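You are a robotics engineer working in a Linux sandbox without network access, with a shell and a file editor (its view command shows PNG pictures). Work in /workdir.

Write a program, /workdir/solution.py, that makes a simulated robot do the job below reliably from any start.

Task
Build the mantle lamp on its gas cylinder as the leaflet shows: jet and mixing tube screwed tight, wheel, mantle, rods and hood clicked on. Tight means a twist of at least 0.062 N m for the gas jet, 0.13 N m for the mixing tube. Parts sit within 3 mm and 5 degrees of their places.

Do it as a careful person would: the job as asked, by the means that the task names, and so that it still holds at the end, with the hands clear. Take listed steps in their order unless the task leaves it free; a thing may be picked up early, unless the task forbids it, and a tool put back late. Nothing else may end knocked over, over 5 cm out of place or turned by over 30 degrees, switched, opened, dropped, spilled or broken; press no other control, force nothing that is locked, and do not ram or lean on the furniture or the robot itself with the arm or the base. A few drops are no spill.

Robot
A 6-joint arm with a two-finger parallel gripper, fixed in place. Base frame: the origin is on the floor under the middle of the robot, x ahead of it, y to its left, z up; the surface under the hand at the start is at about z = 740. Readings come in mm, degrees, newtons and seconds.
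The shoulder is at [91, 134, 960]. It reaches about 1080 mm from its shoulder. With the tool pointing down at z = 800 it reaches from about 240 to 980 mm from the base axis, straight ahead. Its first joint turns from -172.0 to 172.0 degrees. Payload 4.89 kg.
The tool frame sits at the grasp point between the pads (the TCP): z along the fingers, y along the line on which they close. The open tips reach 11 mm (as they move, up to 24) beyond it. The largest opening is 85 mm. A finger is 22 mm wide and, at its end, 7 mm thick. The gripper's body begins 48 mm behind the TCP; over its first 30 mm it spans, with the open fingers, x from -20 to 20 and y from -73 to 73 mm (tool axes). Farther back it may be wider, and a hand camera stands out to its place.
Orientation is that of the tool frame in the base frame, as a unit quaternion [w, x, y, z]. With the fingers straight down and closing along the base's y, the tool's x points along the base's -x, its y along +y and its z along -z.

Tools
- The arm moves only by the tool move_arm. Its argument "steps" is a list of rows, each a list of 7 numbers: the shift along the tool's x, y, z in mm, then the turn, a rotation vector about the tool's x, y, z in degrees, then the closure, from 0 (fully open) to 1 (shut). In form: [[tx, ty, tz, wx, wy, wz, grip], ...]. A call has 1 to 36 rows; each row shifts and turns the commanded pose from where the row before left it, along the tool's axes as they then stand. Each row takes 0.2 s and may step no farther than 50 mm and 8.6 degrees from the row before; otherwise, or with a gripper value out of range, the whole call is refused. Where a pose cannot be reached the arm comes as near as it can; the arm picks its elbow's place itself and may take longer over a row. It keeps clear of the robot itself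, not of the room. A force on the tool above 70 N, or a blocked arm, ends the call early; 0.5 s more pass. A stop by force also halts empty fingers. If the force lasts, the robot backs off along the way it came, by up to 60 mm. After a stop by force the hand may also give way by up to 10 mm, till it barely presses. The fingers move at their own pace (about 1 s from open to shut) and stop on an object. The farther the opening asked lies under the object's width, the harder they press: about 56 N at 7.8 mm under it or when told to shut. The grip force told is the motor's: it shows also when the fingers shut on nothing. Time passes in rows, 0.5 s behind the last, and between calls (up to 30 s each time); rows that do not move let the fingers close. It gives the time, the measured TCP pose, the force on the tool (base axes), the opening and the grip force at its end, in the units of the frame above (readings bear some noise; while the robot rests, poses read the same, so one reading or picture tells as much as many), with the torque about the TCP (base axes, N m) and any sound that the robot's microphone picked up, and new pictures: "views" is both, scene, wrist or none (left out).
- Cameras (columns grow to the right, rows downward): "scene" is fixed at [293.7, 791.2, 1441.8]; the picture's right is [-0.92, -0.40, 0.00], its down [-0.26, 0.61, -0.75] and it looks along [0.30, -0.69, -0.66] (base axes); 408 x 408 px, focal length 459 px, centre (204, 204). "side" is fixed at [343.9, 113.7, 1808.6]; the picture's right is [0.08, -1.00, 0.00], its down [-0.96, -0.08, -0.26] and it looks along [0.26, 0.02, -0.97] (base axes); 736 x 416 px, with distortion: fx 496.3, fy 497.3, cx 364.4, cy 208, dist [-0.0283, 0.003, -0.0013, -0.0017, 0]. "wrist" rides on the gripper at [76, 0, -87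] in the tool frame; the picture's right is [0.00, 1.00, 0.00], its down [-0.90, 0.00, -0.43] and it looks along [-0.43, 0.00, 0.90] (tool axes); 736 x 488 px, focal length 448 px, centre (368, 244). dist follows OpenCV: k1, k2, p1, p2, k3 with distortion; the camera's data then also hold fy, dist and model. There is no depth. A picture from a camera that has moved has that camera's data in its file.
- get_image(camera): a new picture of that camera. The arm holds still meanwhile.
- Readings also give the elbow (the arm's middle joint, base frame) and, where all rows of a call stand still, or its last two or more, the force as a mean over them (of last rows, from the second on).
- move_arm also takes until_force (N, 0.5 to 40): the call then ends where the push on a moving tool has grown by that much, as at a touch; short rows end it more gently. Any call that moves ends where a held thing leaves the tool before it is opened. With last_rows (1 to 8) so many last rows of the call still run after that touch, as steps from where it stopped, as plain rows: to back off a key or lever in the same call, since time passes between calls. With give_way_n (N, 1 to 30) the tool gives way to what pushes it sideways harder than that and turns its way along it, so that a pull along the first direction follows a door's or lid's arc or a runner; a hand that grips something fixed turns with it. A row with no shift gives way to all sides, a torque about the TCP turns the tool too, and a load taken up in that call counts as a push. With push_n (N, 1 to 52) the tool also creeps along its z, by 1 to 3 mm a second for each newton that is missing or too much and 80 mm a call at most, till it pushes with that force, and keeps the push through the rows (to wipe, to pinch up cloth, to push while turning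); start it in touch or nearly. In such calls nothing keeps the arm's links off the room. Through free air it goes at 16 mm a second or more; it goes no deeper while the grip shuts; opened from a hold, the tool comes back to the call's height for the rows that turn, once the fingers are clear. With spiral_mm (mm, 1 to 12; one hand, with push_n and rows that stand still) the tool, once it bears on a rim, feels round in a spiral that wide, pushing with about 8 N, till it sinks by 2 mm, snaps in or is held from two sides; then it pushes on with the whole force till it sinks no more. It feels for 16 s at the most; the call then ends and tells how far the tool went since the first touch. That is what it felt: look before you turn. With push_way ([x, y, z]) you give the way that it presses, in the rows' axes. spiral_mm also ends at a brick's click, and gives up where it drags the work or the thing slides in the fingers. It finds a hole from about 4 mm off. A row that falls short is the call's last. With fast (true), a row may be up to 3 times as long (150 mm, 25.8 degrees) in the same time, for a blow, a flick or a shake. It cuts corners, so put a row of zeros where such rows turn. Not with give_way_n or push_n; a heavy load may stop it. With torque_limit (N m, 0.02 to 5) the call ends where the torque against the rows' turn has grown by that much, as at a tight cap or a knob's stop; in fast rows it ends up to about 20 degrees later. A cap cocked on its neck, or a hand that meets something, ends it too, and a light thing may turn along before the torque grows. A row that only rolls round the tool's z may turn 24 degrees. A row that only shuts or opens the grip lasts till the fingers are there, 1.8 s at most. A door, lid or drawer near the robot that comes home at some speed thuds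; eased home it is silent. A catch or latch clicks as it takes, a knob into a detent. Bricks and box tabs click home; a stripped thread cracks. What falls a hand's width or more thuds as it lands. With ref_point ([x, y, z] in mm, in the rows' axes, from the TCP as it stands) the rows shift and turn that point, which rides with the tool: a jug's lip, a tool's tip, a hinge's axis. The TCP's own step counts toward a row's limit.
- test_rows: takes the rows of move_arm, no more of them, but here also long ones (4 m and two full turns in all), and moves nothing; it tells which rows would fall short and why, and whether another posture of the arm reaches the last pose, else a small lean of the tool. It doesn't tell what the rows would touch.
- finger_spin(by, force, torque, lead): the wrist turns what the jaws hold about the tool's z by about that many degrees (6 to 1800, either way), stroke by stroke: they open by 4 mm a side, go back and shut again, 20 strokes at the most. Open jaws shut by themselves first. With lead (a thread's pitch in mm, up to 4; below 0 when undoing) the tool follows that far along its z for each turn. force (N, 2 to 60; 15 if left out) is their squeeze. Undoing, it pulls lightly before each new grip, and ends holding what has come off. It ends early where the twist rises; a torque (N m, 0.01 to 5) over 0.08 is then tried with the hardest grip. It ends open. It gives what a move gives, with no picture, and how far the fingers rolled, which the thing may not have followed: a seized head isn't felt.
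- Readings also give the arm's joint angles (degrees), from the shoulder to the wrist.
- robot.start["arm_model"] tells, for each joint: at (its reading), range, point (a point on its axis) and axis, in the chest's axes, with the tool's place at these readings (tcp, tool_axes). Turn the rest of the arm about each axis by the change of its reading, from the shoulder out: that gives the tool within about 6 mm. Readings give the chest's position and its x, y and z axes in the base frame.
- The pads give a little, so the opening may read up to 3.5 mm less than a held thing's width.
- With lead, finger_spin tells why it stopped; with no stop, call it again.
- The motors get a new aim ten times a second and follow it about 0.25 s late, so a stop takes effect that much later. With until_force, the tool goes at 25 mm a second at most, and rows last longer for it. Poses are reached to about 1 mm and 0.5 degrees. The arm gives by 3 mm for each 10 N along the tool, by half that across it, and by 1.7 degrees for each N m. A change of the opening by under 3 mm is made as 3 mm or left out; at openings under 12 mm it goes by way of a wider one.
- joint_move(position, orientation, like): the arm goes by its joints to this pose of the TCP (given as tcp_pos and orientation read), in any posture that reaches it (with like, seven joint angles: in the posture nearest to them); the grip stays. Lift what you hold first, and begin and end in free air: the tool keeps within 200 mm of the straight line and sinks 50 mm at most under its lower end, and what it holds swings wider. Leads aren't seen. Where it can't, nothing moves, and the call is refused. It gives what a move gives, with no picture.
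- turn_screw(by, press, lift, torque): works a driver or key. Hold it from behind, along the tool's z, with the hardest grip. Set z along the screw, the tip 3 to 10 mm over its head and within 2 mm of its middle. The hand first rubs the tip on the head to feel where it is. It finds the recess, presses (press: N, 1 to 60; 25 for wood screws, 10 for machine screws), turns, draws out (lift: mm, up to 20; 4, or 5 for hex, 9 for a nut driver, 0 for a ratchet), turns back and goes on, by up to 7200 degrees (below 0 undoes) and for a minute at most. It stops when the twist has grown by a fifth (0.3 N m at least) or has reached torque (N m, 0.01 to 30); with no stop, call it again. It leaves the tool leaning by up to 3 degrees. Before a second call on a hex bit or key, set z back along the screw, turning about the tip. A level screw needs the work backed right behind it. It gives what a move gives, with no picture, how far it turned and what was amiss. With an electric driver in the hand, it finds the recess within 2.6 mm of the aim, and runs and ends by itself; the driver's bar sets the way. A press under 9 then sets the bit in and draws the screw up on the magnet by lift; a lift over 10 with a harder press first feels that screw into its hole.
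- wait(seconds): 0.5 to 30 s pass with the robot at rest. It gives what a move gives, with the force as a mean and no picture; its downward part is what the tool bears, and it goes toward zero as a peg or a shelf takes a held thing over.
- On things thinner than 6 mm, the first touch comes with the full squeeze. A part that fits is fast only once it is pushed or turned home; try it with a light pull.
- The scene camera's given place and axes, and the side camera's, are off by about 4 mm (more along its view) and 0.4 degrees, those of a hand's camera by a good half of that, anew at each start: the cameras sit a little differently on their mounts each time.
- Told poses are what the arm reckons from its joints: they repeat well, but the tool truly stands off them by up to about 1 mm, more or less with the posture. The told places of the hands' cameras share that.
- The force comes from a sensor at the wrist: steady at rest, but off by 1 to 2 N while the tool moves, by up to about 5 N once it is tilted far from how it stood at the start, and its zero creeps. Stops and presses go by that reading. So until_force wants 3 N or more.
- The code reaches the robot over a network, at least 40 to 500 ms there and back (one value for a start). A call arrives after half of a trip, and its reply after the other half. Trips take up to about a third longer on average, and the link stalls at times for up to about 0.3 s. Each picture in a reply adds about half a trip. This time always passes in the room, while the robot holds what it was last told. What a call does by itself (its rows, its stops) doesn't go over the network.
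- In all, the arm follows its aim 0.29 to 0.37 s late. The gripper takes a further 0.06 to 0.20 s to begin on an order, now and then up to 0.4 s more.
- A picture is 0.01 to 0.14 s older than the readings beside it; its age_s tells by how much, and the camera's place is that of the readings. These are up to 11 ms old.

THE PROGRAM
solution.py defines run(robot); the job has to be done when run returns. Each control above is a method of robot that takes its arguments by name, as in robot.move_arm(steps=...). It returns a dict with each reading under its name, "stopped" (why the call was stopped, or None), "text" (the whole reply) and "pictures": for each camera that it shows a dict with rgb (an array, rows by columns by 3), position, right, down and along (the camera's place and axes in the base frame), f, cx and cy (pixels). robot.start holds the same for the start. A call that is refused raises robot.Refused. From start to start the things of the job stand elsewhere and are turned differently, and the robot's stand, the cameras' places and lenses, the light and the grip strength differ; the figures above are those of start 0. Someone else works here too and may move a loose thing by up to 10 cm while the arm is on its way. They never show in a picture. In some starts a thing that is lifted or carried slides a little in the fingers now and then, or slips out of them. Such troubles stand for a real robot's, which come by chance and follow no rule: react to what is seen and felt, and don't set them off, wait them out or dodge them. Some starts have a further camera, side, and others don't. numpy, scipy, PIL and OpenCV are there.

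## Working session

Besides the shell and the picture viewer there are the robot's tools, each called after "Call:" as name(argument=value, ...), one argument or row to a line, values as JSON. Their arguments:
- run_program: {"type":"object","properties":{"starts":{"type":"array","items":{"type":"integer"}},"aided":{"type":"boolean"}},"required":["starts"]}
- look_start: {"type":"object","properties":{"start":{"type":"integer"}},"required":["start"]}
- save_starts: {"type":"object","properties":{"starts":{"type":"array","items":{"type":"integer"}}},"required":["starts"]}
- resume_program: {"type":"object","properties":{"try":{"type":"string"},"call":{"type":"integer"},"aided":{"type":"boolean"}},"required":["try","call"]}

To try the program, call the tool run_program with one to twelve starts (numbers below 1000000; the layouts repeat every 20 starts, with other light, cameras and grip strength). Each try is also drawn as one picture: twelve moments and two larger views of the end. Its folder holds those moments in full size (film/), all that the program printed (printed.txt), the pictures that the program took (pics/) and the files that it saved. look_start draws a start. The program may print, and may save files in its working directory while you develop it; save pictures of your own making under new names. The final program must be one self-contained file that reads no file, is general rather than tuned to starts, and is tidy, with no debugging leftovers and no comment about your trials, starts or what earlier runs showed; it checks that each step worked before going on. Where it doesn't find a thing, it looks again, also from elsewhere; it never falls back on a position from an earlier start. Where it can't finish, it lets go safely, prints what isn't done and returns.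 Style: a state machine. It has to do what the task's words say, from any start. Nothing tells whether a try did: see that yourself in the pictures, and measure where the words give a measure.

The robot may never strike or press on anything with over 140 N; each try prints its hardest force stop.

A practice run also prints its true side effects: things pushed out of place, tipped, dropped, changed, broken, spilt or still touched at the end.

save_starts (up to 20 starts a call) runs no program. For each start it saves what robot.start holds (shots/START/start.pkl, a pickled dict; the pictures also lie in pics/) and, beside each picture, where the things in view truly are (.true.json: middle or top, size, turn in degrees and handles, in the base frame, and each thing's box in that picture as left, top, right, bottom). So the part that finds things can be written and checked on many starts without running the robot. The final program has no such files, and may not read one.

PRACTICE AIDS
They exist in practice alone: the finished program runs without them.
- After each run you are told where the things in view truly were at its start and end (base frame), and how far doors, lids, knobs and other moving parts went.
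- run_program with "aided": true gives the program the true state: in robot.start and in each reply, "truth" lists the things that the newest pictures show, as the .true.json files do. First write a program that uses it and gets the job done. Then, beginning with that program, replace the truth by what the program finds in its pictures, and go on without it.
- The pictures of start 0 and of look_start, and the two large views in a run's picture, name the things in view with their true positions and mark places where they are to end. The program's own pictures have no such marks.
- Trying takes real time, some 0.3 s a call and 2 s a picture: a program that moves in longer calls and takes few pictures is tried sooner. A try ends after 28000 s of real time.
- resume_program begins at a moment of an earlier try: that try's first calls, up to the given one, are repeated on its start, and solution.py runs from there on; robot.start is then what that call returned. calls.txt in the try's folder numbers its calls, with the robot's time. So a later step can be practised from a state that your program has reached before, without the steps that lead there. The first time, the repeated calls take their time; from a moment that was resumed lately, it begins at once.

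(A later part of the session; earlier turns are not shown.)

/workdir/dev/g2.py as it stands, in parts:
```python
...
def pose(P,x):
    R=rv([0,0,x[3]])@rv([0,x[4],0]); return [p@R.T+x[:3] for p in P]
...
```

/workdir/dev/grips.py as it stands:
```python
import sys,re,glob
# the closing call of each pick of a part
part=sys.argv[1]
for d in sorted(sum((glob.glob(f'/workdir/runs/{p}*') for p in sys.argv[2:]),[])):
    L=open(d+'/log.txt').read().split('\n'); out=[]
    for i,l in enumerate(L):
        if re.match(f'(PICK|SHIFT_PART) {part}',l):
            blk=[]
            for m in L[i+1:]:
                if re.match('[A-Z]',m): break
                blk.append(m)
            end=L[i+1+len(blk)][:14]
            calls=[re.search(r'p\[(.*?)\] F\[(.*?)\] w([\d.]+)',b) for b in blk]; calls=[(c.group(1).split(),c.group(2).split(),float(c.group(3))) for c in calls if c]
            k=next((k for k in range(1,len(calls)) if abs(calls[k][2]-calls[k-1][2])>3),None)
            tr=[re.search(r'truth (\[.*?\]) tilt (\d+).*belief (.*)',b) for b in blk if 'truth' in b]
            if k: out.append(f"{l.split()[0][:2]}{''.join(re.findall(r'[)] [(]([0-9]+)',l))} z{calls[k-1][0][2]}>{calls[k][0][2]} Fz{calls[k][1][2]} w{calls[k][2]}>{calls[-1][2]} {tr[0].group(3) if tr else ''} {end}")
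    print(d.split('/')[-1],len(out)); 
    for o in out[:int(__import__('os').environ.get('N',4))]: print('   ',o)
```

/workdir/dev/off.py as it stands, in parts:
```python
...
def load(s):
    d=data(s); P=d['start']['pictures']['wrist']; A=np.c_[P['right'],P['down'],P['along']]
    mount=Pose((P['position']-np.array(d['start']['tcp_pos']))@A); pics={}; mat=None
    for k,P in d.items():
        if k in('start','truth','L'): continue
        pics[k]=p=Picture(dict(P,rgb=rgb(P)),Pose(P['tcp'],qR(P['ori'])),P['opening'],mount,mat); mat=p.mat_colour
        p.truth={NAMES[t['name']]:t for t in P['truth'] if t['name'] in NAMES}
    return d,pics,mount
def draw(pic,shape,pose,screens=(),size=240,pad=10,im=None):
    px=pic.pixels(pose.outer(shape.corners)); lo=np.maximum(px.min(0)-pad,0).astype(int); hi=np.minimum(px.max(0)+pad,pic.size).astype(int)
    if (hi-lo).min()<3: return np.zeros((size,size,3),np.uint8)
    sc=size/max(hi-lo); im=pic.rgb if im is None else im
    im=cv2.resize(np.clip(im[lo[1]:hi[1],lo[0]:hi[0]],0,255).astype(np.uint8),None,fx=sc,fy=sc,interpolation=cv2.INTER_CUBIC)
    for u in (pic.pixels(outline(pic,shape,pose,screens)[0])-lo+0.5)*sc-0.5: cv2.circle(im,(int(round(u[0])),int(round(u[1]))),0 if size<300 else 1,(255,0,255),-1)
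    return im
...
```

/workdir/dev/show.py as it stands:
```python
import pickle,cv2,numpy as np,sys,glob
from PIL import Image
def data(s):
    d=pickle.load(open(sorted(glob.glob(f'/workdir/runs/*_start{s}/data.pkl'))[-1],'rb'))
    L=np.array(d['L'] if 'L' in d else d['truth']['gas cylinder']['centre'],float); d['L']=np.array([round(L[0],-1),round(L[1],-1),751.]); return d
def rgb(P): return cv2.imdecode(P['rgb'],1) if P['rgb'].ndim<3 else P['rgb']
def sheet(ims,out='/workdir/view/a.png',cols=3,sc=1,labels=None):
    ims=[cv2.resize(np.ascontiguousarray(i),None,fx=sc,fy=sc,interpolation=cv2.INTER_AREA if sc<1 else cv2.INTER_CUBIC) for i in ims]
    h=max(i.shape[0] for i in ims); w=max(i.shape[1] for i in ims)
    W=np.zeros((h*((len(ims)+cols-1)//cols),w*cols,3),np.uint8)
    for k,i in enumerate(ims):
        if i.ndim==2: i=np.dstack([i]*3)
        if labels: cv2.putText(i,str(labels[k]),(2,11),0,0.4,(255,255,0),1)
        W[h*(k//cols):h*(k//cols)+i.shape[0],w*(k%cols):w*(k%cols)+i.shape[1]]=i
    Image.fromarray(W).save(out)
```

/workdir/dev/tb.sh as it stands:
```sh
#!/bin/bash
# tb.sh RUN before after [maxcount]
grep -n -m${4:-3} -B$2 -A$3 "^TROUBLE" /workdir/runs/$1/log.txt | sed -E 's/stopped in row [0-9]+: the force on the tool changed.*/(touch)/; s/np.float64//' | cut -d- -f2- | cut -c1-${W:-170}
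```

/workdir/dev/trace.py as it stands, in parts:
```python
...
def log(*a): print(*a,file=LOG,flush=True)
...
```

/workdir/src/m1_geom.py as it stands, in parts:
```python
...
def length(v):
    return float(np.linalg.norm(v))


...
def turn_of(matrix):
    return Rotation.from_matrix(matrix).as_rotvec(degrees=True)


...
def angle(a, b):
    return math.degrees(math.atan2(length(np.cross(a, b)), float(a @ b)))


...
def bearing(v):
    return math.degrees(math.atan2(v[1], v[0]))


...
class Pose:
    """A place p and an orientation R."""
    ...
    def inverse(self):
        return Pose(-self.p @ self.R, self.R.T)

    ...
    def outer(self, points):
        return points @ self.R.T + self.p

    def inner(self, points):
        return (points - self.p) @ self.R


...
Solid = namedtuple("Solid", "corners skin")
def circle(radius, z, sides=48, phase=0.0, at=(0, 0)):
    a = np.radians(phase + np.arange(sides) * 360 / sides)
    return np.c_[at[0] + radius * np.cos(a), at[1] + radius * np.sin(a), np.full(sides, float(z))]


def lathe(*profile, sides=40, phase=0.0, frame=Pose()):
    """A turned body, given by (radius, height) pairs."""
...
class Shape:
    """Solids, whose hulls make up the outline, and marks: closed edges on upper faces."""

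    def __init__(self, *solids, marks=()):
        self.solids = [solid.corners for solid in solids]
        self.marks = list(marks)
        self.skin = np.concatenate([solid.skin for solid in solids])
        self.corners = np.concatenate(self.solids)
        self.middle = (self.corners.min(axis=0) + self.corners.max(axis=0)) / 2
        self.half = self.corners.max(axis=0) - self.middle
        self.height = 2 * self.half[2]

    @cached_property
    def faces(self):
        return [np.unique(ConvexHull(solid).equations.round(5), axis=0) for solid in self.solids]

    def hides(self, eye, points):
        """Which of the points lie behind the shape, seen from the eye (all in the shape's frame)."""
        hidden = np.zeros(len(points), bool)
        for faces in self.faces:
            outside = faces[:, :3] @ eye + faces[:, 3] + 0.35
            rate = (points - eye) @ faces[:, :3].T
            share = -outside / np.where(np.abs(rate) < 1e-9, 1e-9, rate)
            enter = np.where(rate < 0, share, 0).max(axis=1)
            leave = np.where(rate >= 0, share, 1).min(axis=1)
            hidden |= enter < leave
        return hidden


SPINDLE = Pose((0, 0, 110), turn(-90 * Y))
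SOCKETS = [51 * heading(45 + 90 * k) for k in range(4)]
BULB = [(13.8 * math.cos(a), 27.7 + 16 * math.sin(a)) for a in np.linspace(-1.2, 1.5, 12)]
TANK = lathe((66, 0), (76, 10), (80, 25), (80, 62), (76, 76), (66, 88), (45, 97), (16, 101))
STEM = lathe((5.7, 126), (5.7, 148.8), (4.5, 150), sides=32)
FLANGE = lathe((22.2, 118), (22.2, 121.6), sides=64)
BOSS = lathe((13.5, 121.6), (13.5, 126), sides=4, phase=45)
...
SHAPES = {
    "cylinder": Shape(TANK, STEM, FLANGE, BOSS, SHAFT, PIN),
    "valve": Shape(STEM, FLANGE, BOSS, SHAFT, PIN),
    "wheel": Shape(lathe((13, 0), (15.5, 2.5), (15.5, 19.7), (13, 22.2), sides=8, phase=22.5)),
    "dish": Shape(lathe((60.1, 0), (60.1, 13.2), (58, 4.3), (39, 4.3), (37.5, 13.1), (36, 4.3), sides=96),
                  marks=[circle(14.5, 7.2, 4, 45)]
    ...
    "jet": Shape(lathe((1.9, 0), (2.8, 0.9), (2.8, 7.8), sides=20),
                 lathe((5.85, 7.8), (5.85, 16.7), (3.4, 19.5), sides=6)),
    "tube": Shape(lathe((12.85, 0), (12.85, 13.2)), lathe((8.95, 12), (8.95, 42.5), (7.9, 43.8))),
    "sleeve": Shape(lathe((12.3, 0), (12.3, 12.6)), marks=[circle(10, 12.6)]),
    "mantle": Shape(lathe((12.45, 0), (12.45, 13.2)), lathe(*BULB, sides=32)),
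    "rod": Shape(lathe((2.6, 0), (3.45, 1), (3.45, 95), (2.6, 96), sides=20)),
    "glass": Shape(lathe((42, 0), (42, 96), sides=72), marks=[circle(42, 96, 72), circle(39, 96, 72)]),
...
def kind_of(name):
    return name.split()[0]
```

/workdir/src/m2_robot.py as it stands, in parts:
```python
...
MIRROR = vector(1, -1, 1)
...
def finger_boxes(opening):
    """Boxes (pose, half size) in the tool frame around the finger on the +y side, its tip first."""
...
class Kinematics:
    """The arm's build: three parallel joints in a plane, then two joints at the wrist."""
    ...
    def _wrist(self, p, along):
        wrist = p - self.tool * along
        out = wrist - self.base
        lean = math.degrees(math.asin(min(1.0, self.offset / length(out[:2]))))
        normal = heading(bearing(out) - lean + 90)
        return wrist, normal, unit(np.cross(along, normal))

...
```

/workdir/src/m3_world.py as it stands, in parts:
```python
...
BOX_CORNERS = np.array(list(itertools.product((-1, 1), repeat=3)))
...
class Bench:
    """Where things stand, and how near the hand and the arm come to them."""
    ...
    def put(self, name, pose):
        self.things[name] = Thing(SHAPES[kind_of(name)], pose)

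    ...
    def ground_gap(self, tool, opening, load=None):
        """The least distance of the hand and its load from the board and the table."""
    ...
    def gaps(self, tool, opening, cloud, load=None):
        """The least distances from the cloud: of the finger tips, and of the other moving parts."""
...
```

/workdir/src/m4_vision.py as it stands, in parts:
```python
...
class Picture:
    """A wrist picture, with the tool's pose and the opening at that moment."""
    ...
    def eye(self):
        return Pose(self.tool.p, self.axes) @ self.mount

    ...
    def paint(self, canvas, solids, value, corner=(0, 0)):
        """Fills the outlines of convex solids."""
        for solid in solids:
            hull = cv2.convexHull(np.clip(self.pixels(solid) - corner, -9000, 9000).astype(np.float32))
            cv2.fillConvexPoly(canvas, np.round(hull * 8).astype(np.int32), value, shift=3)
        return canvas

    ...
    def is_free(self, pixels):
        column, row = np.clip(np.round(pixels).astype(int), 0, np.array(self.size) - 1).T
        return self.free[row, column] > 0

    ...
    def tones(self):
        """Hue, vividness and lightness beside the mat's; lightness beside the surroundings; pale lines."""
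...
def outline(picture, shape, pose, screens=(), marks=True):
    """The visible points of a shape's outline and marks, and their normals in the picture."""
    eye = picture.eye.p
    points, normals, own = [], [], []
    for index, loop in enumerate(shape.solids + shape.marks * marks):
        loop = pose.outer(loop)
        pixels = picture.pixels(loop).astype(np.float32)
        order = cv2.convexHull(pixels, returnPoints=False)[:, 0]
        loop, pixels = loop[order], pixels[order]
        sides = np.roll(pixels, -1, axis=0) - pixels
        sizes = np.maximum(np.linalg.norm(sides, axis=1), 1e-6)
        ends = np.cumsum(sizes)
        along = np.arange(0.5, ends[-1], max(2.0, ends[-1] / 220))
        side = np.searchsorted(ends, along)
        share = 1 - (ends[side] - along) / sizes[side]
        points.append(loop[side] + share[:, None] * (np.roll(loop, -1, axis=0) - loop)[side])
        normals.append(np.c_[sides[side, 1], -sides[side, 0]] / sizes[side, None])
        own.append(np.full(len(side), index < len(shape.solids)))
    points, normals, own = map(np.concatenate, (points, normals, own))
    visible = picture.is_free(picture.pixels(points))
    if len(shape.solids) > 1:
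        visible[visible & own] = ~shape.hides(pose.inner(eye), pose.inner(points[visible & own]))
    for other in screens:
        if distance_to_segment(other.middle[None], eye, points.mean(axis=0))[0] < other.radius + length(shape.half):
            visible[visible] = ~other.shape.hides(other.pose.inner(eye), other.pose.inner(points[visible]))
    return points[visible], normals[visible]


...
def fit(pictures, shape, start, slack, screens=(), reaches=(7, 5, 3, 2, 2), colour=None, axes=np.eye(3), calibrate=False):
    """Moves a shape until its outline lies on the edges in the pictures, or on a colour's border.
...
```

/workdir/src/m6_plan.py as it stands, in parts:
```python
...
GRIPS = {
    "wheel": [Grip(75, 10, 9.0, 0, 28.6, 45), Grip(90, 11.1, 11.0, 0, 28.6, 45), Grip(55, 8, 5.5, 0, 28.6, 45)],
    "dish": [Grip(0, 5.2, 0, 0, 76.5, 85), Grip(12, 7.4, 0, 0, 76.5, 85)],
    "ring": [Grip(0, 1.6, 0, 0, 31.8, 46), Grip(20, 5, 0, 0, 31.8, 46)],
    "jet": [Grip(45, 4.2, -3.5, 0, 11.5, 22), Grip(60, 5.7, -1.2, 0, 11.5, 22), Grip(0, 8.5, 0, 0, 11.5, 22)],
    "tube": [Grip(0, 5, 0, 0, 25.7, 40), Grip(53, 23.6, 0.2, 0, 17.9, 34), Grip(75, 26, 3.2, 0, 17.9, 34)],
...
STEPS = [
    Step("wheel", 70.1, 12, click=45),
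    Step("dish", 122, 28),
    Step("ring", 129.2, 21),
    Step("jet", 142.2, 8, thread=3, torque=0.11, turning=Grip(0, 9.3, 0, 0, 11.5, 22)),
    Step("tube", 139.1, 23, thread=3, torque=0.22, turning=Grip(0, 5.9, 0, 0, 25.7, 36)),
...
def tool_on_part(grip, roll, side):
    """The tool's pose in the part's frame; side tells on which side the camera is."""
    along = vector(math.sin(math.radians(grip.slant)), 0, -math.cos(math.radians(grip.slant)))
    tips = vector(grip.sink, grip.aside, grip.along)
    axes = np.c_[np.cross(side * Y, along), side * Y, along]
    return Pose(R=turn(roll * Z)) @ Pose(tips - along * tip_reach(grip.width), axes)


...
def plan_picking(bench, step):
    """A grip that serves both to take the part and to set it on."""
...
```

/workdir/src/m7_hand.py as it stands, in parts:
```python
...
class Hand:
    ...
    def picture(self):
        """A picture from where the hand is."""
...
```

```bash
cd /workdir; grep -A2 "^SHIFT_PART jet" runs/022_start4/log.txt | grep truth | cut -c1-60 | awk 'NR<9 || NR>160'; grep -A2 "^SHIFT_PART jet" runs/022_start2/log.txt | grep truth | cut -c1-60; cat >> dev/off.py <<'E'
def events(run): return pickle.load(open(f'/workdir/runs/{run}/events.pkl','rb'))
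def bench_of(ev,e):
    b=Bench(Kinematics(ev[0]['start'])); s=e['snap']
    for n,p in s['things'].items(): b.put(n,Pose(*p))
    b.board=s['board'] and Pose(*s['board']); return b
def pic_of(run,e,mount=None):
    f=f'/workdir/runs/{run}/pics/{e["n"]:03d}_wrist'; P=json.load(open(f+'.json')); P['rgb']=np.array(Image.open(f+'.png').convert('RGB'))
    return Picture(P,Pose(*e['tool']),e['opening'],mount or Pose(*e['snap']['mount']),e['snap']['mat'])
def step_of(n): return [s for s in STEPS if s.name==n][0]
E
cat > dev/t1.py <<'E'
from off import *
ev=events('022_start4'); es=[e for e in ev if e['kind']=='state' and e['state']=='SHIFT_PART' and e['step']=='jet']
for e in es[1:4]:
    b=bench_of(ev,e); p=b.things['jet'].pose; print(p.p,p.axis,angle(p.axis,Z),b.level,plan_picking(b,step_of('jet')))
    cloud=b.cloud(without=('jet',))
    for g in GRIPS['jet'][:2]:
        t=p@tool_on_part(g,bearing(-p.R[2]),1); print('  ',g.slant,t.axis,b.ground_gap(t,g.width),b.ground_gap(t,g.opening),b.gaps(t,g.opening,cloud), b.gaps(p@tool_on_part(g,bearing(-p.R[2]),-1),g.opening,cloud))
E
cd dev; python t1.py; ls ../runs/022_start4/pics | head -4; cat ../runs/022_start4/pics/001_wrist.json | head -c 500
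```

```text
    truth [565.0, -69.0, 756.0] tilt 90 yaw 0.0 truth-belief
    truth [516.0, -150.0, 756.0] tilt 90 yaw 0.0 truth-belie
    truth [514.0, -150.0, 756.0] tilt 90 yaw 1.0 truth-belie
    truth [512.0, -150.0, 756.0] tilt 90 yaw 1.0 truth-belie
    truth [513.0, -150.0, 756.0] tilt 90 yaw 1.0 truth-belie
    truth [514.0, -150.0, 756.0] tilt 90 yaw 1.0 truth-belie
    truth [512.0, -150.0, 756.0] tilt 90 yaw 1.0 truth-belie
    truth [514.0, -150.0, 756.0] tilt 90 yaw 1.0 truth-belie
    truth [515.0, -150.0, 756.0] tilt 90 yaw 141.0 truth-bel
    truth [514.0, -150.0, 756.0] tilt 90 yaw 141.0 truth-bel
    truth [516.0, -150.0, 756.0] tilt 90 yaw 141.0 truth-bel
    truth [469.0, 465.0, 756.0] tilt 90 yaw 40.0 truth-belie
    truth [515.0, 350.0, 756.0] tilt 90 yaw -50.0 truth-beli
    truth [514.0, 350.0, 756.0] tilt 90 yaw -49.0 truth-beli
[ 516.75 -140.88  756.31] [ 0.01 -1.   -0.  ] 90.00000003354144 751.9191611416267 None
   45 [-0.01  0.71 -0.71] 0.11486242333368768 0.30204533614712403 Gaps(tips=np.float64(59.066414453606), rest=np.float64(37.441458621257894)) Gaps(tips=np.float64(59.066414453606), rest=np.float64(37.441458621257894))
   60 [-0.01  0.5  -0.87] 0.09303643400015904 0.3222888115046274 Gaps(tips=np.float64(59.33147955430241), rest=np.float64(42.19398385532332)) Gaps(tips=np.float64(59.33147955430241), rest=np.float64(42.19398385532332))
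[ 514.19 -141.77  756.42] [ 0.02 -1.    0.  ] 89.99999981983612 751.9191611416267 None
   45 [-0.02  0.71 -0.71] 0.22560261045892904 0.41278551789608997 Gaps(tips=np.float64(61.31045514154468), rest=np.float64(39.465006685010245)) Gaps(tips=np.float64(61.31045514154468), rest=np.float64(39.465006685010245))
   60 [-0.01  0.5  -0.87] 0.20377665652053167 0.4330290280513607 Gaps(tips=np.float64(61.62408368971694), rest=np.float64(44.005704585920505)) Gaps(tips=np.float64(61.62408368971694), rest=np.float64(44.005704585920505))
[ 512.99 -141.68  756.49] [ 0.02 -1.    0.  ] 89.99999964363342 751.9191611416267 None
   45 [-0.01  0.71 -0.71] 0.29719541448234743 0.4843783273862208 Gaps(tips=np.float64(62.68322964657197), rest=np.float64(40.89318028450823)) Gaps(tips=np.float64(62.68322964657197), rest=np.float64(40.89318028450823))
   60 [-0.01  0.5  -0.87] 0.2753694516943961 0.5046218288413211 Gaps(tips=np.float64(62.96233658491298), rest=np.float64(45.25574321976025)) Gaps(tips=np.float64(62.96233658491298), rest=np.float64(45.25574321976025))
000_scene.json
000_scene.png
000_side.json
000_side.png
{"position": [404.4, 129.5, 1237.8], "right": [0.0011, 1.0, 0.0017], "down": [0.9019, -0.0017, 0.4319], "along": [0.4319, 0.0011, -0.9019], "f": 447.8, "cx": 368.0, "cy": 244.0, "age_s": 0.028}
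```

```bash
cd /workdir; cat > dev/slides.py <<'E'
from off import *
import sys
for d in sorted(sum((glob.glob(f'/workdir/runs/{p}*') for p in sys.argv[1:]),[])):
    run=d.split('/')[-1]; ev=events(run); ref=None; out=[]
    for e in ev:
        if e['kind']!='pic' or not e['snap']['load']: continue
        k=kind_of(e['step']); tool=Pose(*e['tool']); part=tool@Pose(*e['snap']['load']); m=part.outer(SHAPES[k].middle)
        tr=[t for t in e['truth'] if t['name']==k]
        if not tr: continue
        t=min(tr,key=lambda t:length(t['centre']-m)); dv=(t['centre']-m)@tool.R
        if e['by']=='take': ref=dv
        elif length(dv-ref)>1.7 or (k!='wheel' and t['tilt']>2): out.append(f"{e['step']}@{e['n']} ref{ref.round(1)} hover{dv.round(1)} world{(t['centre']-m).round(1)} tilt{t['tilt']}")
    print(run,*out,sep='\n    ')
E
cd dev; python slides.py 022 018; cd ..; W=150 dev/tb.sh 022_start9 7 6; W=150 dev/tb.sh 022_start6 9 0 1;  grep -B9 -A5 "TROUBLE the part slipped" runs/022_start6/log.txt | cut -c1-150
```

```text
018_start0
    dish@58 ref[ 0.6  0.9 -0.3] hover[-0.8 -1.  -0.6] world[ 0.8 -1.   0.6] tilt0
018_start14
018_start3
018_start7
022_start0
    dish@51 ref[ 0.7  1.5 -0.2] hover[-0.5 -0.9 -0.6] world[ 0.5 -0.9  0.6] tilt0
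022_start1
022_start10
    mantle@206 ref[-2.  -0.1  0.7] hover[-0.2  0.   0.3] world[-0.1  0.1 -0.3] tilt1
022_start2
    jet@151 ref[ 1.1  0.7 -0.5] hover[-1.4  0.3 -2.1] world[ 2.3 -1.   0.5] tilt0
    hood@385 ref[ 0.3 -0.4  0.3] hover[ 0.4 -0.2  4.2] world[-0.4 -0.3 -4.2] tilt0
    hood@411 ref[0.2 0.3 0.7] hover[-0.2  0.1  3.1] world[ 0.2  0.2 -3.1] tilt0
022_start4
    jet@2828 ref[-0.1 -1.5  1.5] hover[0.9 0.9 0.6] world[ 0.   0.9 -1.1] tilt1
    rod 1@2994 ref[-0.4  1.2  0.6] hover[1.2 0.2 0. ] world[-1.1  0.5 -0. ] tilt0
022_start5
    tube@158 ref[-0.3 -0.2 -0. ] hover[-0.4 -0.2 -1.4] world[-1.3 -0.2  0.7] tilt6
022_start6
    mantle@229 ref[ 0.3 -0.7  0.7] hover[-1.1  0.6 -0.1] world[ 0.8 -0.5 -0.9] tilt1
    rod 0@253 ref[-0.3  0.5  0.2] hover[-1.3 -0.9  0.4] world[ 1.5 -0.5 -0.4] tilt0
022_start7
022_start8
022_start9
    ring@97 ref[-0.8  0.5 -0.5] hover[-0.7 -0.1 -3.7] world[0.7 0.1 3.7] tilt1
  39 t105 move4  p[812.4 413.4 769.4] F[-0.3  0.3  0.5] w84.8  
  40 t107 move1  p[812.4 413.3 769.7] F[ 0.  -1.2  3.4] w76.5  
  41 t108 move1  p[812.4 413.3 769.6] F[ 0.7 -0.9  2.8] w76.5 PIC 
    truth [812.0, 414.0, 758.0] tilt 0 yaw -77.0 truth-belief [0.3 0.9 1.3]
  42 t110 move4  p[812.  412.6 808.8] F[ 0.   0.2 -0.8] w76.5  
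SET_ON dish (call 42) 
  43 t112 move16  p[807.5 353.5 904.5] F[0.1 0.7 0.4] w9.0  STOP stopped in row 6: the held thing left the tool; the commanded pose is now the measure
65:TROUBLE the part slipped out of the fingers
RECOVER dish (call 43) 
FIND_PART dish (call 43) 
SURVEY dish (call 43) 
  44 t116 move16  p[ 642.8 -129.9 1047.4] F[-1.1  1.4 -0.8] w84.8 PIC 
  45 t119 move10  p[ 644.   150.3 1047. ] F[-0.9  0.8 -1.2] w84.8 PIC 
  46 t122 move10  p[ 645.1  430.4 1048.5] F[-0.5  1.  -0.7] w84.8 PIC 
-
  53 t152 move12 {'until_force': 6} p[810.6 412.4 768.5] F[0.  0.4 0.3] w84.8  
  54 t154 move4  p[810.7 412.4 768.7] F[0.3 0.1 0.2] w84.8  
  55 t155 move4  p[810.4 412.3 769.4] F[-0.3  0.6  0.4] w84.8  
  56 t158 move1  p[810.4 412.2 769.7] F[ 0.5 -0.8  3. ] w76.5  
  57 t158 move1  p[810.4 412.2 769.7] F[ 0.2 -0.9  3.5] w76.5 PIC 
    truth [810.0, 413.0, 758.0] tilt 0 yaw -77.0 truth-belief [-0.3  0.9  1.4]
  58 t160 move4  p[810.  412.4 809.2] F[ 0.3  0.6 -0.6] w70.4  
90:TROUBLE the part slipped out of the fingers
RECOVER dish (call 58) 
FIND_PART dish (call 58) 
SURVEY dish (call 58) 
  59 t165 move22  p[ 661.2 -201.4 1044. ] F[-0.5  1.1 -1. ] w85.1 PIC 
  60 t168 move10  p[ 663.2   80.4 1047.5] F[-1.   0.8 -0.8] w85.1 PIC 
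  61 t171 move9  p[ 662.7  360.2 1047.5] F[-0.7  1.2 -0.8] w85.1 PIC 
    truth [785.0, 554.0, 758.0] tilt 0 yaw -179.0 truth-belief [-0.3 -0.3 -0.1]
  39 t112 move11 {'until_force': 6} p[785.8 551.3 773.3] F[-0.4 -0.7  0.6] w84.8  
  40 t113 move4  p[784.8 551.7 773. ] F[-0.7 -0.6  0.7] w84.8  
  41 t115 move4  p[785.9 551.2 772.6] F[-0.3 -0.8 -0.1] w84.8  
  42 t117 move4  p[784.4 550.9 772.3] F[-0.6 -1.1  0.4] w84.8  
  43 t120 move1  p[785.5 550.2 784.5] F[-2.3 -1.2  6.2] w0.0  STOP stopped in row 1: the held thing left the tool; the commanded pose is now the measu
  44 t120 move1  p[785.7 550.2 784.2] F[-4.3 -1.4  8.6] w0.0  
  45 t124 move1  p[785.6 550.  784.6] F[-0.4 -0.5  0.1] w85.3  
  46 t125 move5  p[786.5 538.9 834. ] F[-0.7 -1.  -0.2] w85.3  
66:TROUBLE the fingers did not close on the dish as they should
  206 t696 move19  p[623.1 -60.5 830.2] F[-0.2 -0.2  0.7] w42.4 PIC 
    truth [624.0, -78.0, 765.0] tilt 87 yaw -166.0 truth-belief [-0.2 -0.6  0. ]
  207 t699 move12 {'until_force': 6} p[625.2 -85.3 781.1] F[-0.5 -0.1  0.8] w42.4  
  208 t701 move1  p[625.2 -85.2 781.2] F[-0.5  0.4  0.8] w24.4  
  209 t702 move1  p[625.2 -85.2 781.2] F[-0.4 -0.1  1.2] w24.4 PIC 
    truth [624.0, -78.0, 764.0] tilt 87 yaw -165.0 truth-belief [-0.6 -0.9 -0.9]
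  210 t704 move4  p[625.  -85.3 820.5] F[ 0.4  0.1 -0.2] w24.4  
SET_ON mantle (call 210) 
  211 t705 move19  p[648.5 -49.1 903.3] F[-0.5 -0.5  0.6] w0.0  STOP stopped in row 5: the held thing left the tool; the commanded pose is now the mea
TROUBLE the part slipped out of the fingers
RECOVER mantle (call 211) 
FIND_PART mantle (call 211) 
SURVEY mantle (call 211) 
  212 t709 move13  p[ 645.5  -28.4 1048.4] F[-0.2 -0.6  0.3] w85.3 PIC 
  213 t713 move9  p[ 646.   249.9 1048.5] F[-0.2 -0.6 -0.1] w85.3 PIC 
```

```bash
cd /workdir; N=9 python dev/grips.py dish 022_start6 022_start9 022_start0 022_start8 022_start2 018_start3; grep -n "PICK dish" runs/022_start6/log.txt; cat > dev/t1.py <<'E'
from off import *
run='022_start6'; ev=events(run); es=[e for e in ev if e['kind']=='pic' and e['step']=='dish' and e['by'] in('take','aim_at')]
ims=[np.clip(pic_of(run,e).rgb,0,255).astype(np.uint8) for e in (es[0],es[-1])]
sheet(ims,cols=2)
E
cd dev; python t1.py
```

```text
018_start3 1
    PI0 z770.5>771. Fz3.7 w76.5>76.5 [0.  0.3 0.2] SET_ON dish (c
022_start0 1
    PI0 z770.1>770.5 Fz0.5 w76.2>76.2 [ 1.1 -0.9  0.5] SET_ON dish (c
022_start2 1
    PI0 z770.2>770.5 Fz2.6 w76.4>76.4 [-0.3 -0.1  0.3] SET_ON dish (c
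022_start6 5
    PI12 z772.3>784.5 Fz6.2 w0.0>85.3 [-0.3 -0.3 -0.1] TROUBLE the fi
    PI12 z772.3>784.5 Fz4.3 w26.8>85.3 [-0.3 -0.4  0. ] TROUBLE the fi
    PI12 z772.9>784.7 Fz6.9 w3.6>85.3 [ 0.3 -0.5 -0.3] TROUBLE the fi
    PI12 z773.>784.3 Fz2.2 w0.0>84.8 [-0.4  0.1 -0.1] TROUBLE the fi
    PI12 z771.6>772.1 Fz0.6 w76.4>76.4 [-0.8 -0.4  0.2] SET_ON dish (c
022_start8 1
    PI0 z769.9>770.3 Fz2.2 w76.3>76.3 [0.1 0.7 0.4] SET_ON dish (c
022_start9 3
    PI0 z769.4>769.7 Fz3.4 w76.5>76.5 [0.2 0.1 1.5] SET_ON dish (c
    PI0 z769.4>769.7 Fz3. w76.5>70.4 [-0.   0.4  1.8] TROUBLE the pa
    PI0 z769.5>769.7 Fz3.9 w76.5>76.5 [-0.2  0.3  1.7] SET_ON dish (c
55:PICK dish (call 37) (12, array([ 0. , -1. , -0.2]), np.float64(1.6))
73:PICK dish (call 48) (12, array([-0. , -1. , -0.2]), np.float64(1.6))
94:PICK dish (call 62) (12, array([-1. ,  0.2, -0.2]), np.float64(1.5))
110:PICK dish (call 71) (12, array([-1. ,  0.2, -0.2]), np.float64(1.5))
126:PICK dish (call 80) (12, array([-1. ,  0.2, -0.2]), np.float64(1.5))Traceback (most recent call last):
  File "/workdir/dev/t1.py", line 3, in <module>
    ims=[np.clip(pic_of(run,e).rgb,0,255).astype(np.uint8) for e in (es[0],es[-1])]
                 ~~~~~~^^^^^^^
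  File "/workdir/dev/off.py", line 45, in pic_of
    f=f'/workdir/runs/{run}/pics/{e["n"]:03d}_wrist'; P=json.load(open(f+'.json')); P['rgb']=np.array(Image.open(f+'.png').convert('RGB'))
                                                                  ~~~~^^^^^^^^^^^
FileNotFoundError: [Errno 2] No such file or directory: '/workdir/runs/022_start6/pics/038_wrist.json'
```

```bash
cd /workdir; ls runs/022_start6/pics | head -30 | tr '\n' ' '; ls runs/022_start6/pics | wc -l; grep -c PIC runs/022_start6/log.txt; ls runs/018_start3/pics | wc -l;  grep -c PIC runs/018_start3/log.txt; head -12 runs/022_start6/calls.txt | cut -c1-200; du -sh runs; df -h /workdir | tail -1
```

```text
000_scene.json 000_scene.png 000_side.json 000_side.png 000_wrist.json 000_wrist.png 001_wrist.json 001_wrist.png 002_wrist.json 002_wrist.png 004_wrist.json 004_wrist.png 005_wrist.json 005_wrist.png 007_wrist.json 007_wrist.png 008_wrist.json 008_wrist.png 010_wrist.json 010_wrist.png 011_wrist.json 011_wrist.png 013_wrist.json 013_wrist.png 014_wrist.json 014_wrist.png 016_wrist.json 016_wrist.png 017_wrist.json 017_wrist.png 260
145
234
128
1 2.4 s move_arm
2 5.5 s move_arm
3 7.7 s move_arm
4 11.3 s move_arm
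5 14.6 s move_arm
6 18.4 s move_arm
7 23.2 s move_arm
8 26.2 s move_arm
9 30.9 s move_arm
10 33.9 s move_arm
11 36.9 s move_arm
12 39.2 s move_arm
2.3G	runs
/dev/vda        252G  3.8G   78G   5% /
```

```bash
cd /workdir; cat > dev/inhand.py <<'E'
from off import *
import sys
def measure(pic,shape,held,screens=()):
    f=fit([pic],shape,pic.tool@held,(2.5,0.05,2.5,0.1,5,0.1),screens,(14,10,7,5,3,2,2),axes=pic.tool.R)
    h=pic.tool.inverse()@f.pose
    return f.score,h.outer(shape.middle)-held.outer(shape.middle),turn_of(h.R@held.R.T)[1],f
rows={}
for d in sorted(sum((glob.glob(f'/workdir/runs/{p}*') for p in sys.argv[1:]),[])):
    run=d.split('/')[-1]; ev=events(run); ref=None
    for e in ev:
        if e['kind']!='pic' or not e['snap']['load'] or e['state']=='SHIFT_PART': continue
        k=kind_of(e['step']); tool=Pose(*e['tool']); held=Pose(*e['snap']['load']); m=(tool@held).outer(SHAPES[k].middle)
        tr=[t for t in e['truth'] if t['name']==k]
        try: pic=pic_of(run,e)
        except FileNotFoundError: continue
        if not tr: continue
        t=min(tr,key=lambda t:length(t['centre']-m)); dv=(t['centre']-m)@tool.R
        s,sh,rot,f=measure(pic,SHAPES[k],held)
        rows.setdefault((k,e['by']),[]).append((s,sh[0],sh[2],rot,dv[0],dv[2],t['tilt']))
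for k,v in sorted(rows.items()):
    v=np.array(v); print(k,len(v),'score',v[:,0].min().round(2),v[:,0].mean().round(2),'err x,z mean',(v[:,1:3]-v[:,4:6]).mean(0).round(1),'sd',(v[:,1:3]-v[:,4:6]).std(0).round(1),'max',np.abs(v[:,1:3]-v[:,4:6]).max(0).round(1),'rot',v[:,3].mean().round(1),v[:,3].std().round(1),'| prior sd',v[:,4:6].std(0).round(1))
E
cd dev; python inhand.py 022 018
```

```text
('dish', 'set_on') 5 score 0.12 0.16 err x,z mean [ 0.3 -0.8] sd [1.4 1.3] max [1.8 2.1] rot -0.7 3.8 | prior sd [0.5 0.4]
('dish', 'take') 6 score 0.1 0.15 err x,z mean [ 1.2 -2.5] sd [1.5 2.7] max [3.4 7.4] rot -3.9 5.4 | prior sd [0.4 0.6]
('glass', 'set_on') 3 score 0.06 0.07 err x,z mean [-1.6 -0.8] sd [0.5 0.3] max [2.3 1.1] rot -0.3 0.5 | prior sd [0.9 0.3]
('glass', 'take') 2 score 0.18 0.21 err x,z mean [-3.1 -1.2] sd [1.4 0.3] max [4.5 1.5] rot -5.1 3.0 | prior sd [0.8 0. ]
('hood', 'set_on') 4 score 0.05 0.08 err x,z mean [-0.1 -1. ] sd [1.3 2.2] max [2.2 4.4] rot -0.7 2.5 | prior sd [0.4 1.8]
('hood', 'take') 2 score 0.07 0.13 err x,z mean [ 0.3 -0.3] sd [0. 1.] max [0.3 1.3] rot -2.1 0.2 | prior sd [0.1 0. ]
('jet', 'set_on') 3 score 0.0 0.03 err x,z mean [-0.3 -0.2] sd [0.5 0.6] max [1.  1.1] rot 6.6 9.3 | prior sd [0.2 0.8]
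('jet', 'take') 3 score 0.0 0.05 err x,z mean [-0.4 -1.1] sd [0.8 0.6] max [1.6 1.5] rot 0.0 0.0 | prior sd [0.2 0.7]
('mantle', 'set_on') 4 score 0.0 0.09 err x,z mean [ 1.6 -0.5] sd [2.1 2.5] max [3.7 4.2] rot -3.1 6.0 | prior sd [1.  0.6]
('mantle', 'take') 1 score 0.0 0.0 err x,z mean [-0.5 -0.4] sd [0. 0.] max [0.5 0.4] rot -0.0 0.0 | prior sd [0. 0.]
('ring', 'set_on') 3 score 0.23 0.28 err x,z mean [-4.   4.7] sd [4.6 3.1] max [9.5 9.1] rot 10.5 19.6 | prior sd [0.3 0.3]
('ring', 'take') 4 score 0.3 0.47 err x,z mean [-1.6  1.4] sd [3.1 8.8] max [ 6.7 14.5] rot 1.3 4.6 | prior sd [0.4 0.6]
('rod', 'set_on') 11 score 0.0 0.3 err x,z mean [-0.1  1.8] sd [6.5 3. ] max [14.   9.2] rot 1.2 4.3 | prior sd [0.5 0.6]
('rod', 'take') 8 score 0.0 0.16 err x,z mean [-0.4  0.5] sd [1.6 4. ] max [2.5 9.2] rot 1.0 3.7 | prior sd [0.5 0.4]
('sleeve', 'set_on') 2 score 0.15 0.34 err x,z mean [ 3.  -4.2] sd [0.3 3.5] max [3.3 7.7] rot 5.2 0.6 | prior sd [0.8 1.1]
('sleeve', 'take') 5 score 0.04 0.26 err x,z mean [ 2.5 -2.7] sd [4.9 3.5] max [12.3  9.1] rot 2.2 2.8 | prior sd [0.5 0.7]
('tube', 'set_on') 3 score 0.08 0.26 err x,z mean [-2.1 -1.4] sd [4.7 1.9] max [8.7 3.7] rot 1.2 8.5 | prior sd [0.4 0.3]
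('tube', 'take') 2 score 0.04 0.08 err x,z mean [-0.1  0.9] sd [2.1 1.1] max [2.3 2. ] rot -2.4 1.5 | prior sd [0.4 0.1]
('wheel', 'set_on') 2 score 0.19 0.23 err x,z mean [-2.3 -3.7] sd [1.7 1.6] max [4.  5.3] rot 0.1 0.7 | prior sd [0.4 0.3]
('wheel', 'take') 9 score 0.26 0.42 err x,z mean [ 2.1 -2.8] sd [4.1 5.4] max [ 7.7 13.4] rot -5.3 14.4 | prior sd [0.7 0.3]
```

```bash
cd /workdir/dev; cat > t1.py <<'E'
from off import *
run='022_start7'; ev=events(run); es=[e for e in ev if e['kind']=='pic']
fs=sorted(glob.glob(f'/workdir/runs/{run}/pics/*_wrist.json')); print(len(es),len(fs),fs[-1])
pos={f.split('/')[-1][:3]:np.array(json.load(open(f))['position']) for f in fs}
for e in es[::9]:
    c=(Pose(*e['tool'])@Pose(*e['snap']['camera'])).p; k=min(pos,key=lambda k:length(pos[k]-c)); print(e['n'],k,round(length(pos[k]-c),1),end=' | ')
E
python t1.py
```

```text
106 107 /workdir/runs/022_start7/pics/383_wrist.json
1 001 0.3 | 10 014 0.5 | 24 035 0.3 | 58 078 0.2 | 78 103 0.2 | 115 148 0.8 | 157 195 0.4 | 186 226 0.4 | 211 253 0.2 | 243 287 1.1 | 281 327 0.5 | 305 352 0.5 | 
```

```bash
cd /workdir/dev; wc -l ../runs/022_start7/calls.txt; tail -2 ../runs/022_start7/calls.txt; python - <<'E'
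s=open('off.py').read()
s=s.replace('''    f=f'/workdir/runs/{run}/pics/{e["n"]:03d}_wrist'; P=json''','''    f=sorted(glob.glob(f'/workdir/runs/{run}/pics/*_wrist.json'),key=lambda f:int(f.split('/')[-1].split('_')[0]))[e['k']][:-5]; P=json''')
s=s.replace("def events(run): return pickle.load(open(f'/workdir/runs/{run}/events.pkl','rb'))","""def events(run):
    ev=pickle.load(open(f'/workdir/runs/{run}/events.pkl','rb')); ns=[int(l.split()[0]) for l in open(f'/workdir/runs/{run}/log.txt') if ' PIC ' in l]
    for e in ev:
        if e['kind']=='pic': e['k']=ns.index(e['n'])+1
    return ev""")
open('off.py','w').write(s)
E
python inhand.py 022_start{0,2,5,6,7,8,9,10} 018
```

```text
336 ../runs/022_start7/calls.txt
335 937.7 s move_arm
336 940.5 s move_arm
('dish', 'set_on') 12 score 0.65 0.7 err x,z mean [0.1 1.1] sd [0.4 0.5] max [0.8 2.1] rot -0.2 0.2 | prior sd [0.4 0.6]
('dish', 'take') 14 score 0.65 0.73 err x,z mean [-0.1  1. ] sd [0.4 0.4] max [0.9 1.6] rot -0.3 0.2 | prior sd [0.4 0.6]
('glass', 'set_on') 10 score 0.49 0.66 err x,z mean [-0.2  1.3] sd [0.4 0.5] max [0.9 2.3] rot 0.1 0.6 | prior sd [0.9 0.5]
('glass', 'take') 10 score 0.6 0.71 err x,z mean [0.  0.9] sd [0.4 0.4] max [0.8 1.6] rot 0.0 0.2 | prior sd [1.  0.4]
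('hood', 'set_on') 11 score 0.83 0.89 err x,z mean [-0.1  0.8] sd [0.3 0.5] max [0.5 1.5] rot -0.3 0.3 | prior sd [0.5 1.6]
('hood', 'take') 11 score 0.92 0.95 err x,z mean [0.  0.5] sd [0.3 0.6] max [0.7 1.5] rot -0.2 0.2 | prior sd [0.5 0.6]
('jet', 'set_on') 12 score 0.13 0.61 err x,z mean [ 1.9 -2.8] sd [1.8 3.3] max [5.2 7.3] rot -6.5 9.4 | prior sd [0.7 0.8]
('jet', 'take') 12 score 0.44 0.73 err x,z mean [ 0.6 -0.8] sd [0.9 1. ] max [1.6 2.6] rot 1.8 6.8 | prior sd [0.5 0.4]
('mantle', 'set_on') 10 score 0.54 0.74 err x,z mean [ 1.3 -3. ] sd [3.1 4.3] max [ 6.9 10.2] rot 3.2 2.9 | prior sd [0.6 0.6]
('mantle', 'take') 11 score 0.47 0.71 err x,z mean [ 1.7 -3.9] sd [3.4 4.6] max [6.5 9.5] rot 4.7 3.0 | prior sd [0.7 0.5]
('ring', 'set_on') 12 score 0.65 0.76 err x,z mean [0.  0.7] sd [0.4 0.8] max [0.7 1.9] rot -0.2 0.5 | prior sd [0.3 1.2]
('ring', 'take') 12 score 0.81 0.87 err x,z mean [0.3 0.1] sd [0.6 0.5] max [1.2 0.9] rot 0.1 0.2 | prior sd [0.4 0.5]
('rod', 'set_on') 40 score 0.68 0.86 err x,z mean [0.4 0.2] sd [0.9 1.4] max [3.1 4.2] rot 0.3 1.7 | prior sd [0.6 0.6]
('rod', 'take') 40 score 0.27 0.38 err x,z mean [0.8 1. ] sd [0.9 1.1] max [2.7 3.5] rot 1.8 2.0 | prior sd [0.5 0.5]
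('sleeve', 'set_on') 10 score 0.55 0.62 err x,z mean [ 2.9 -4.6] sd [1.8 2.8] max [4.8 7.4] rot -2.9 2.1 | prior sd [0.4 0.9]
('sleeve', 'take') 10 score 0.26 0.54 err x,z mean [ 1.4 -1.7] sd [2.1 3.7] max [5.3 7.7] rot -7.4 3.8 | prior sd [0.5 0.6]
('tube', 'set_on') 10 score 0.58 0.8 err x,z mean [ 0.6 -0.3] sd [0.8 0.3] max [2.  0.8] rot 1.7 5.1 | prior sd [0.6 0.6]
('tube', 'take') 11 score 0.52 0.84 err x,z mean [0.1 1.4] sd [1.5 1.6] max [3.3 4.3] rot 1.1 5.0 | prior sd [0.4 0.6]
('wheel', 'set_on') 12 score 0.78 0.89 err x,z mean [-0.  -0.1] sd [0.5 0.5] max [1.1 0.8] rot -1.3 0.4 | prior sd [0.5 0.5]
('wheel', 'take') 12 score 0.84 0.92 err x,z mean [ 0.  -0.3] sd [0.4 0.4] max [0.8 0.9] rot -1.7 0.6 | prior sd [0.4 0.3]
```

```bash
cd /workdir/dev; cat > t1.py <<'E'
from off import *
ims=[];lab=[]
for k in ('jet','tube','sleeve','mantle','rod 1'):
  for run in ('022_start7','022_start8'):
    ev=events(run)
    for e in ev:
        if e['kind']=='pic' and e['snap']['load'] and e['step']==k and e['state']!='SHIFT_PART':
            pic=pic_of(run,e); ims.append(draw(pic,SHAPES[kind_of(k)],pic.tool@Pose(*e['snap']['load']),size=250,pad=25)); lab.append(k+' '+e['by'])
sheet(ims,cols=4,labels=lab)
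E
python t1.py
```

```text
(no output)
```

View /workdir/view/a.png

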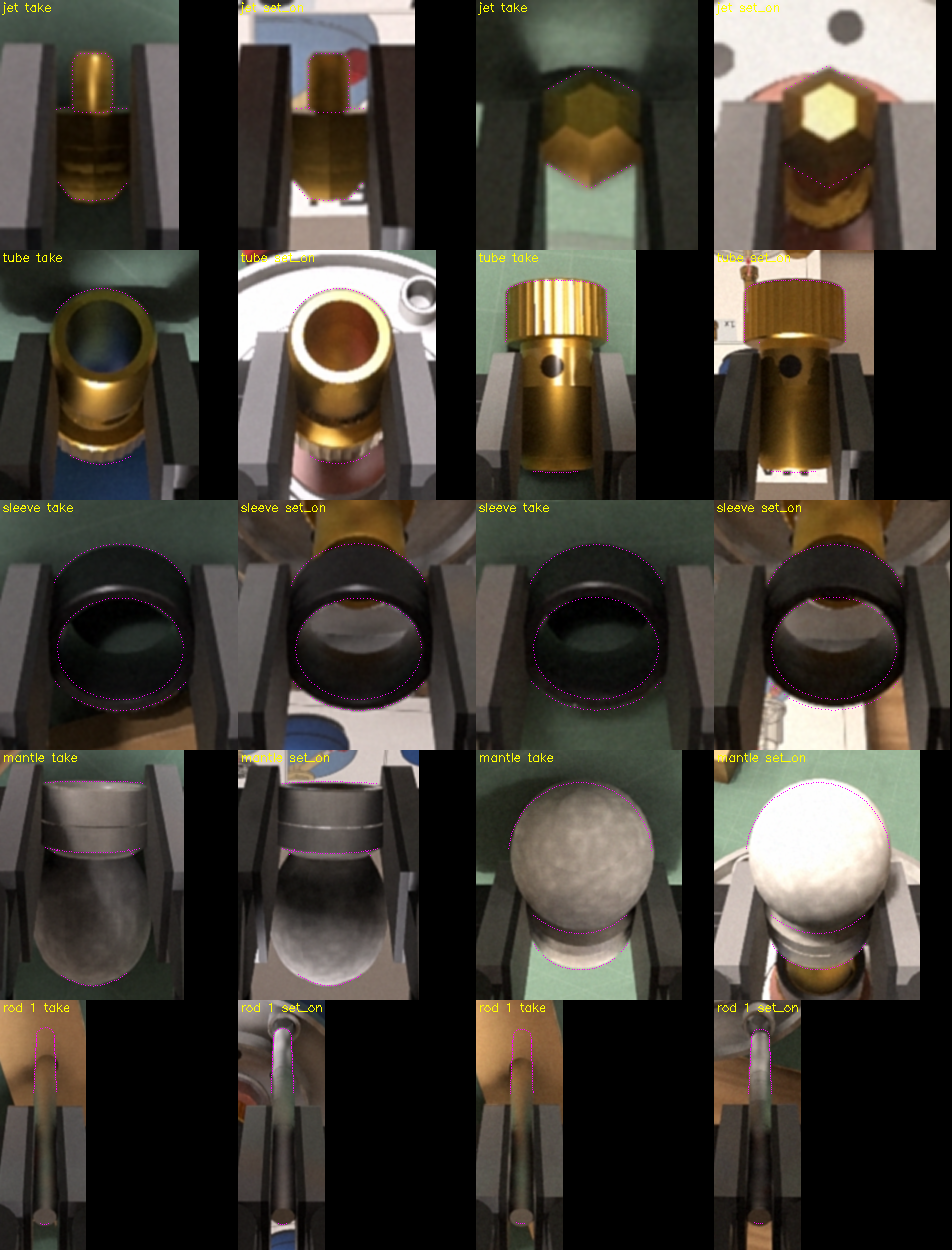

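```bash
cd /workdir; cat > dev/ed.py <<'E'
def sub(f,a,b,n=1):
    f='/workdir/src/'+f if '/' not in f else f
    s=open(f).read(); assert s.count(a)>=1,(f,a); open(f,'w').write(s.replace(a,b,n))
def between(f,a,b,new):
    f='/workdir/src/'+f if '/' not in f else f
    s=open(f).read(); i=s.index(a); j=s.index(b,i+1) if b else len(s); open(f,'w').write(s[:i]+new+s[j:])
E
cd dev; python - <<'E'
from ed import *
f='m4_vision.py'
between(f,'    @cached_property\n    def free(','    @cached_property\n    def tones(','''    @cached_property
    def fingers(self):
        """The fingers' shape in the tool frame, a little too large."""
        boxes = [side * pose.outer(BOX_CORNERS * (half + 0.9)) for pose, half in finger_boxes(self.opening) for side in (1, MIRROR)]
        return Shape(*(Solid(box, box) for box in boxes))

    @cached_property
    def free(self):
        """1 where neither the fingers nor the picture's border are."""
        mask = np.zeros(self.size[::-1], np.uint8)
        mask[3:-3, 3:-3] = 1
        return self.paint(mask, map(self.tool.outer, self.fingers.solids), 0)

    def shows(self, points):
        """Which of the points lie in the picture and not behind a finger."""
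        pixels = np.round(self.pixels(points)).astype(int)
        shown = ((pixels >= 3) & (pixels < np.array(self.size) - 3)).all(axis=1)
        doubtful = shown & (self.free[tuple((pixels * shown[:, None]).T[::-1])] == 0)
        if doubtful.any():
            shown[doubtful] = ~self.fingers.hides(self.tool.inner(self.eye.p), self.tool.inner(points[doubtful]))
        return shown

''')
sub(f,'visible = picture.is_free(picture.pixels(points))','visible = picture.shows(points)')
sub(f,'''    for index, loop in enumerate(shape.solids + shape.marks * marks):
''','''    facing = marks and angle(eye - pose.outer(shape.middle), pose.axis) < 70
    for index, loop in enumerate(shape.solids + shape.marks * facing):
''')
f='m1_geom.py'
sub(f,'''lathe((5.85, 7.8), (5.85, 16.7), (3.4, 19.5), sides=6)),''','''lathe((5.85, 7.8), (5.85, 16.7), (3.4, 19.5), sides=6), marks=[circle(3.4, 19.5, 6)]),''')
sub(f,'''lathe((8.95, 12), (8.95, 42.5), (7.9, 43.8))),''','''lathe((8.95, 12), (8.95, 42.5), (7.9, 43.8)),
                  marks=[circle(6.2, 43.8, 32)]),''')
sub(f,'''(2.6, 96), sides=20)),''','''(2.6, 96), sides=20), marks=[circle(3.1, 96, 20)]),''')
E
python t1.py
```

```text
(no output)
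```

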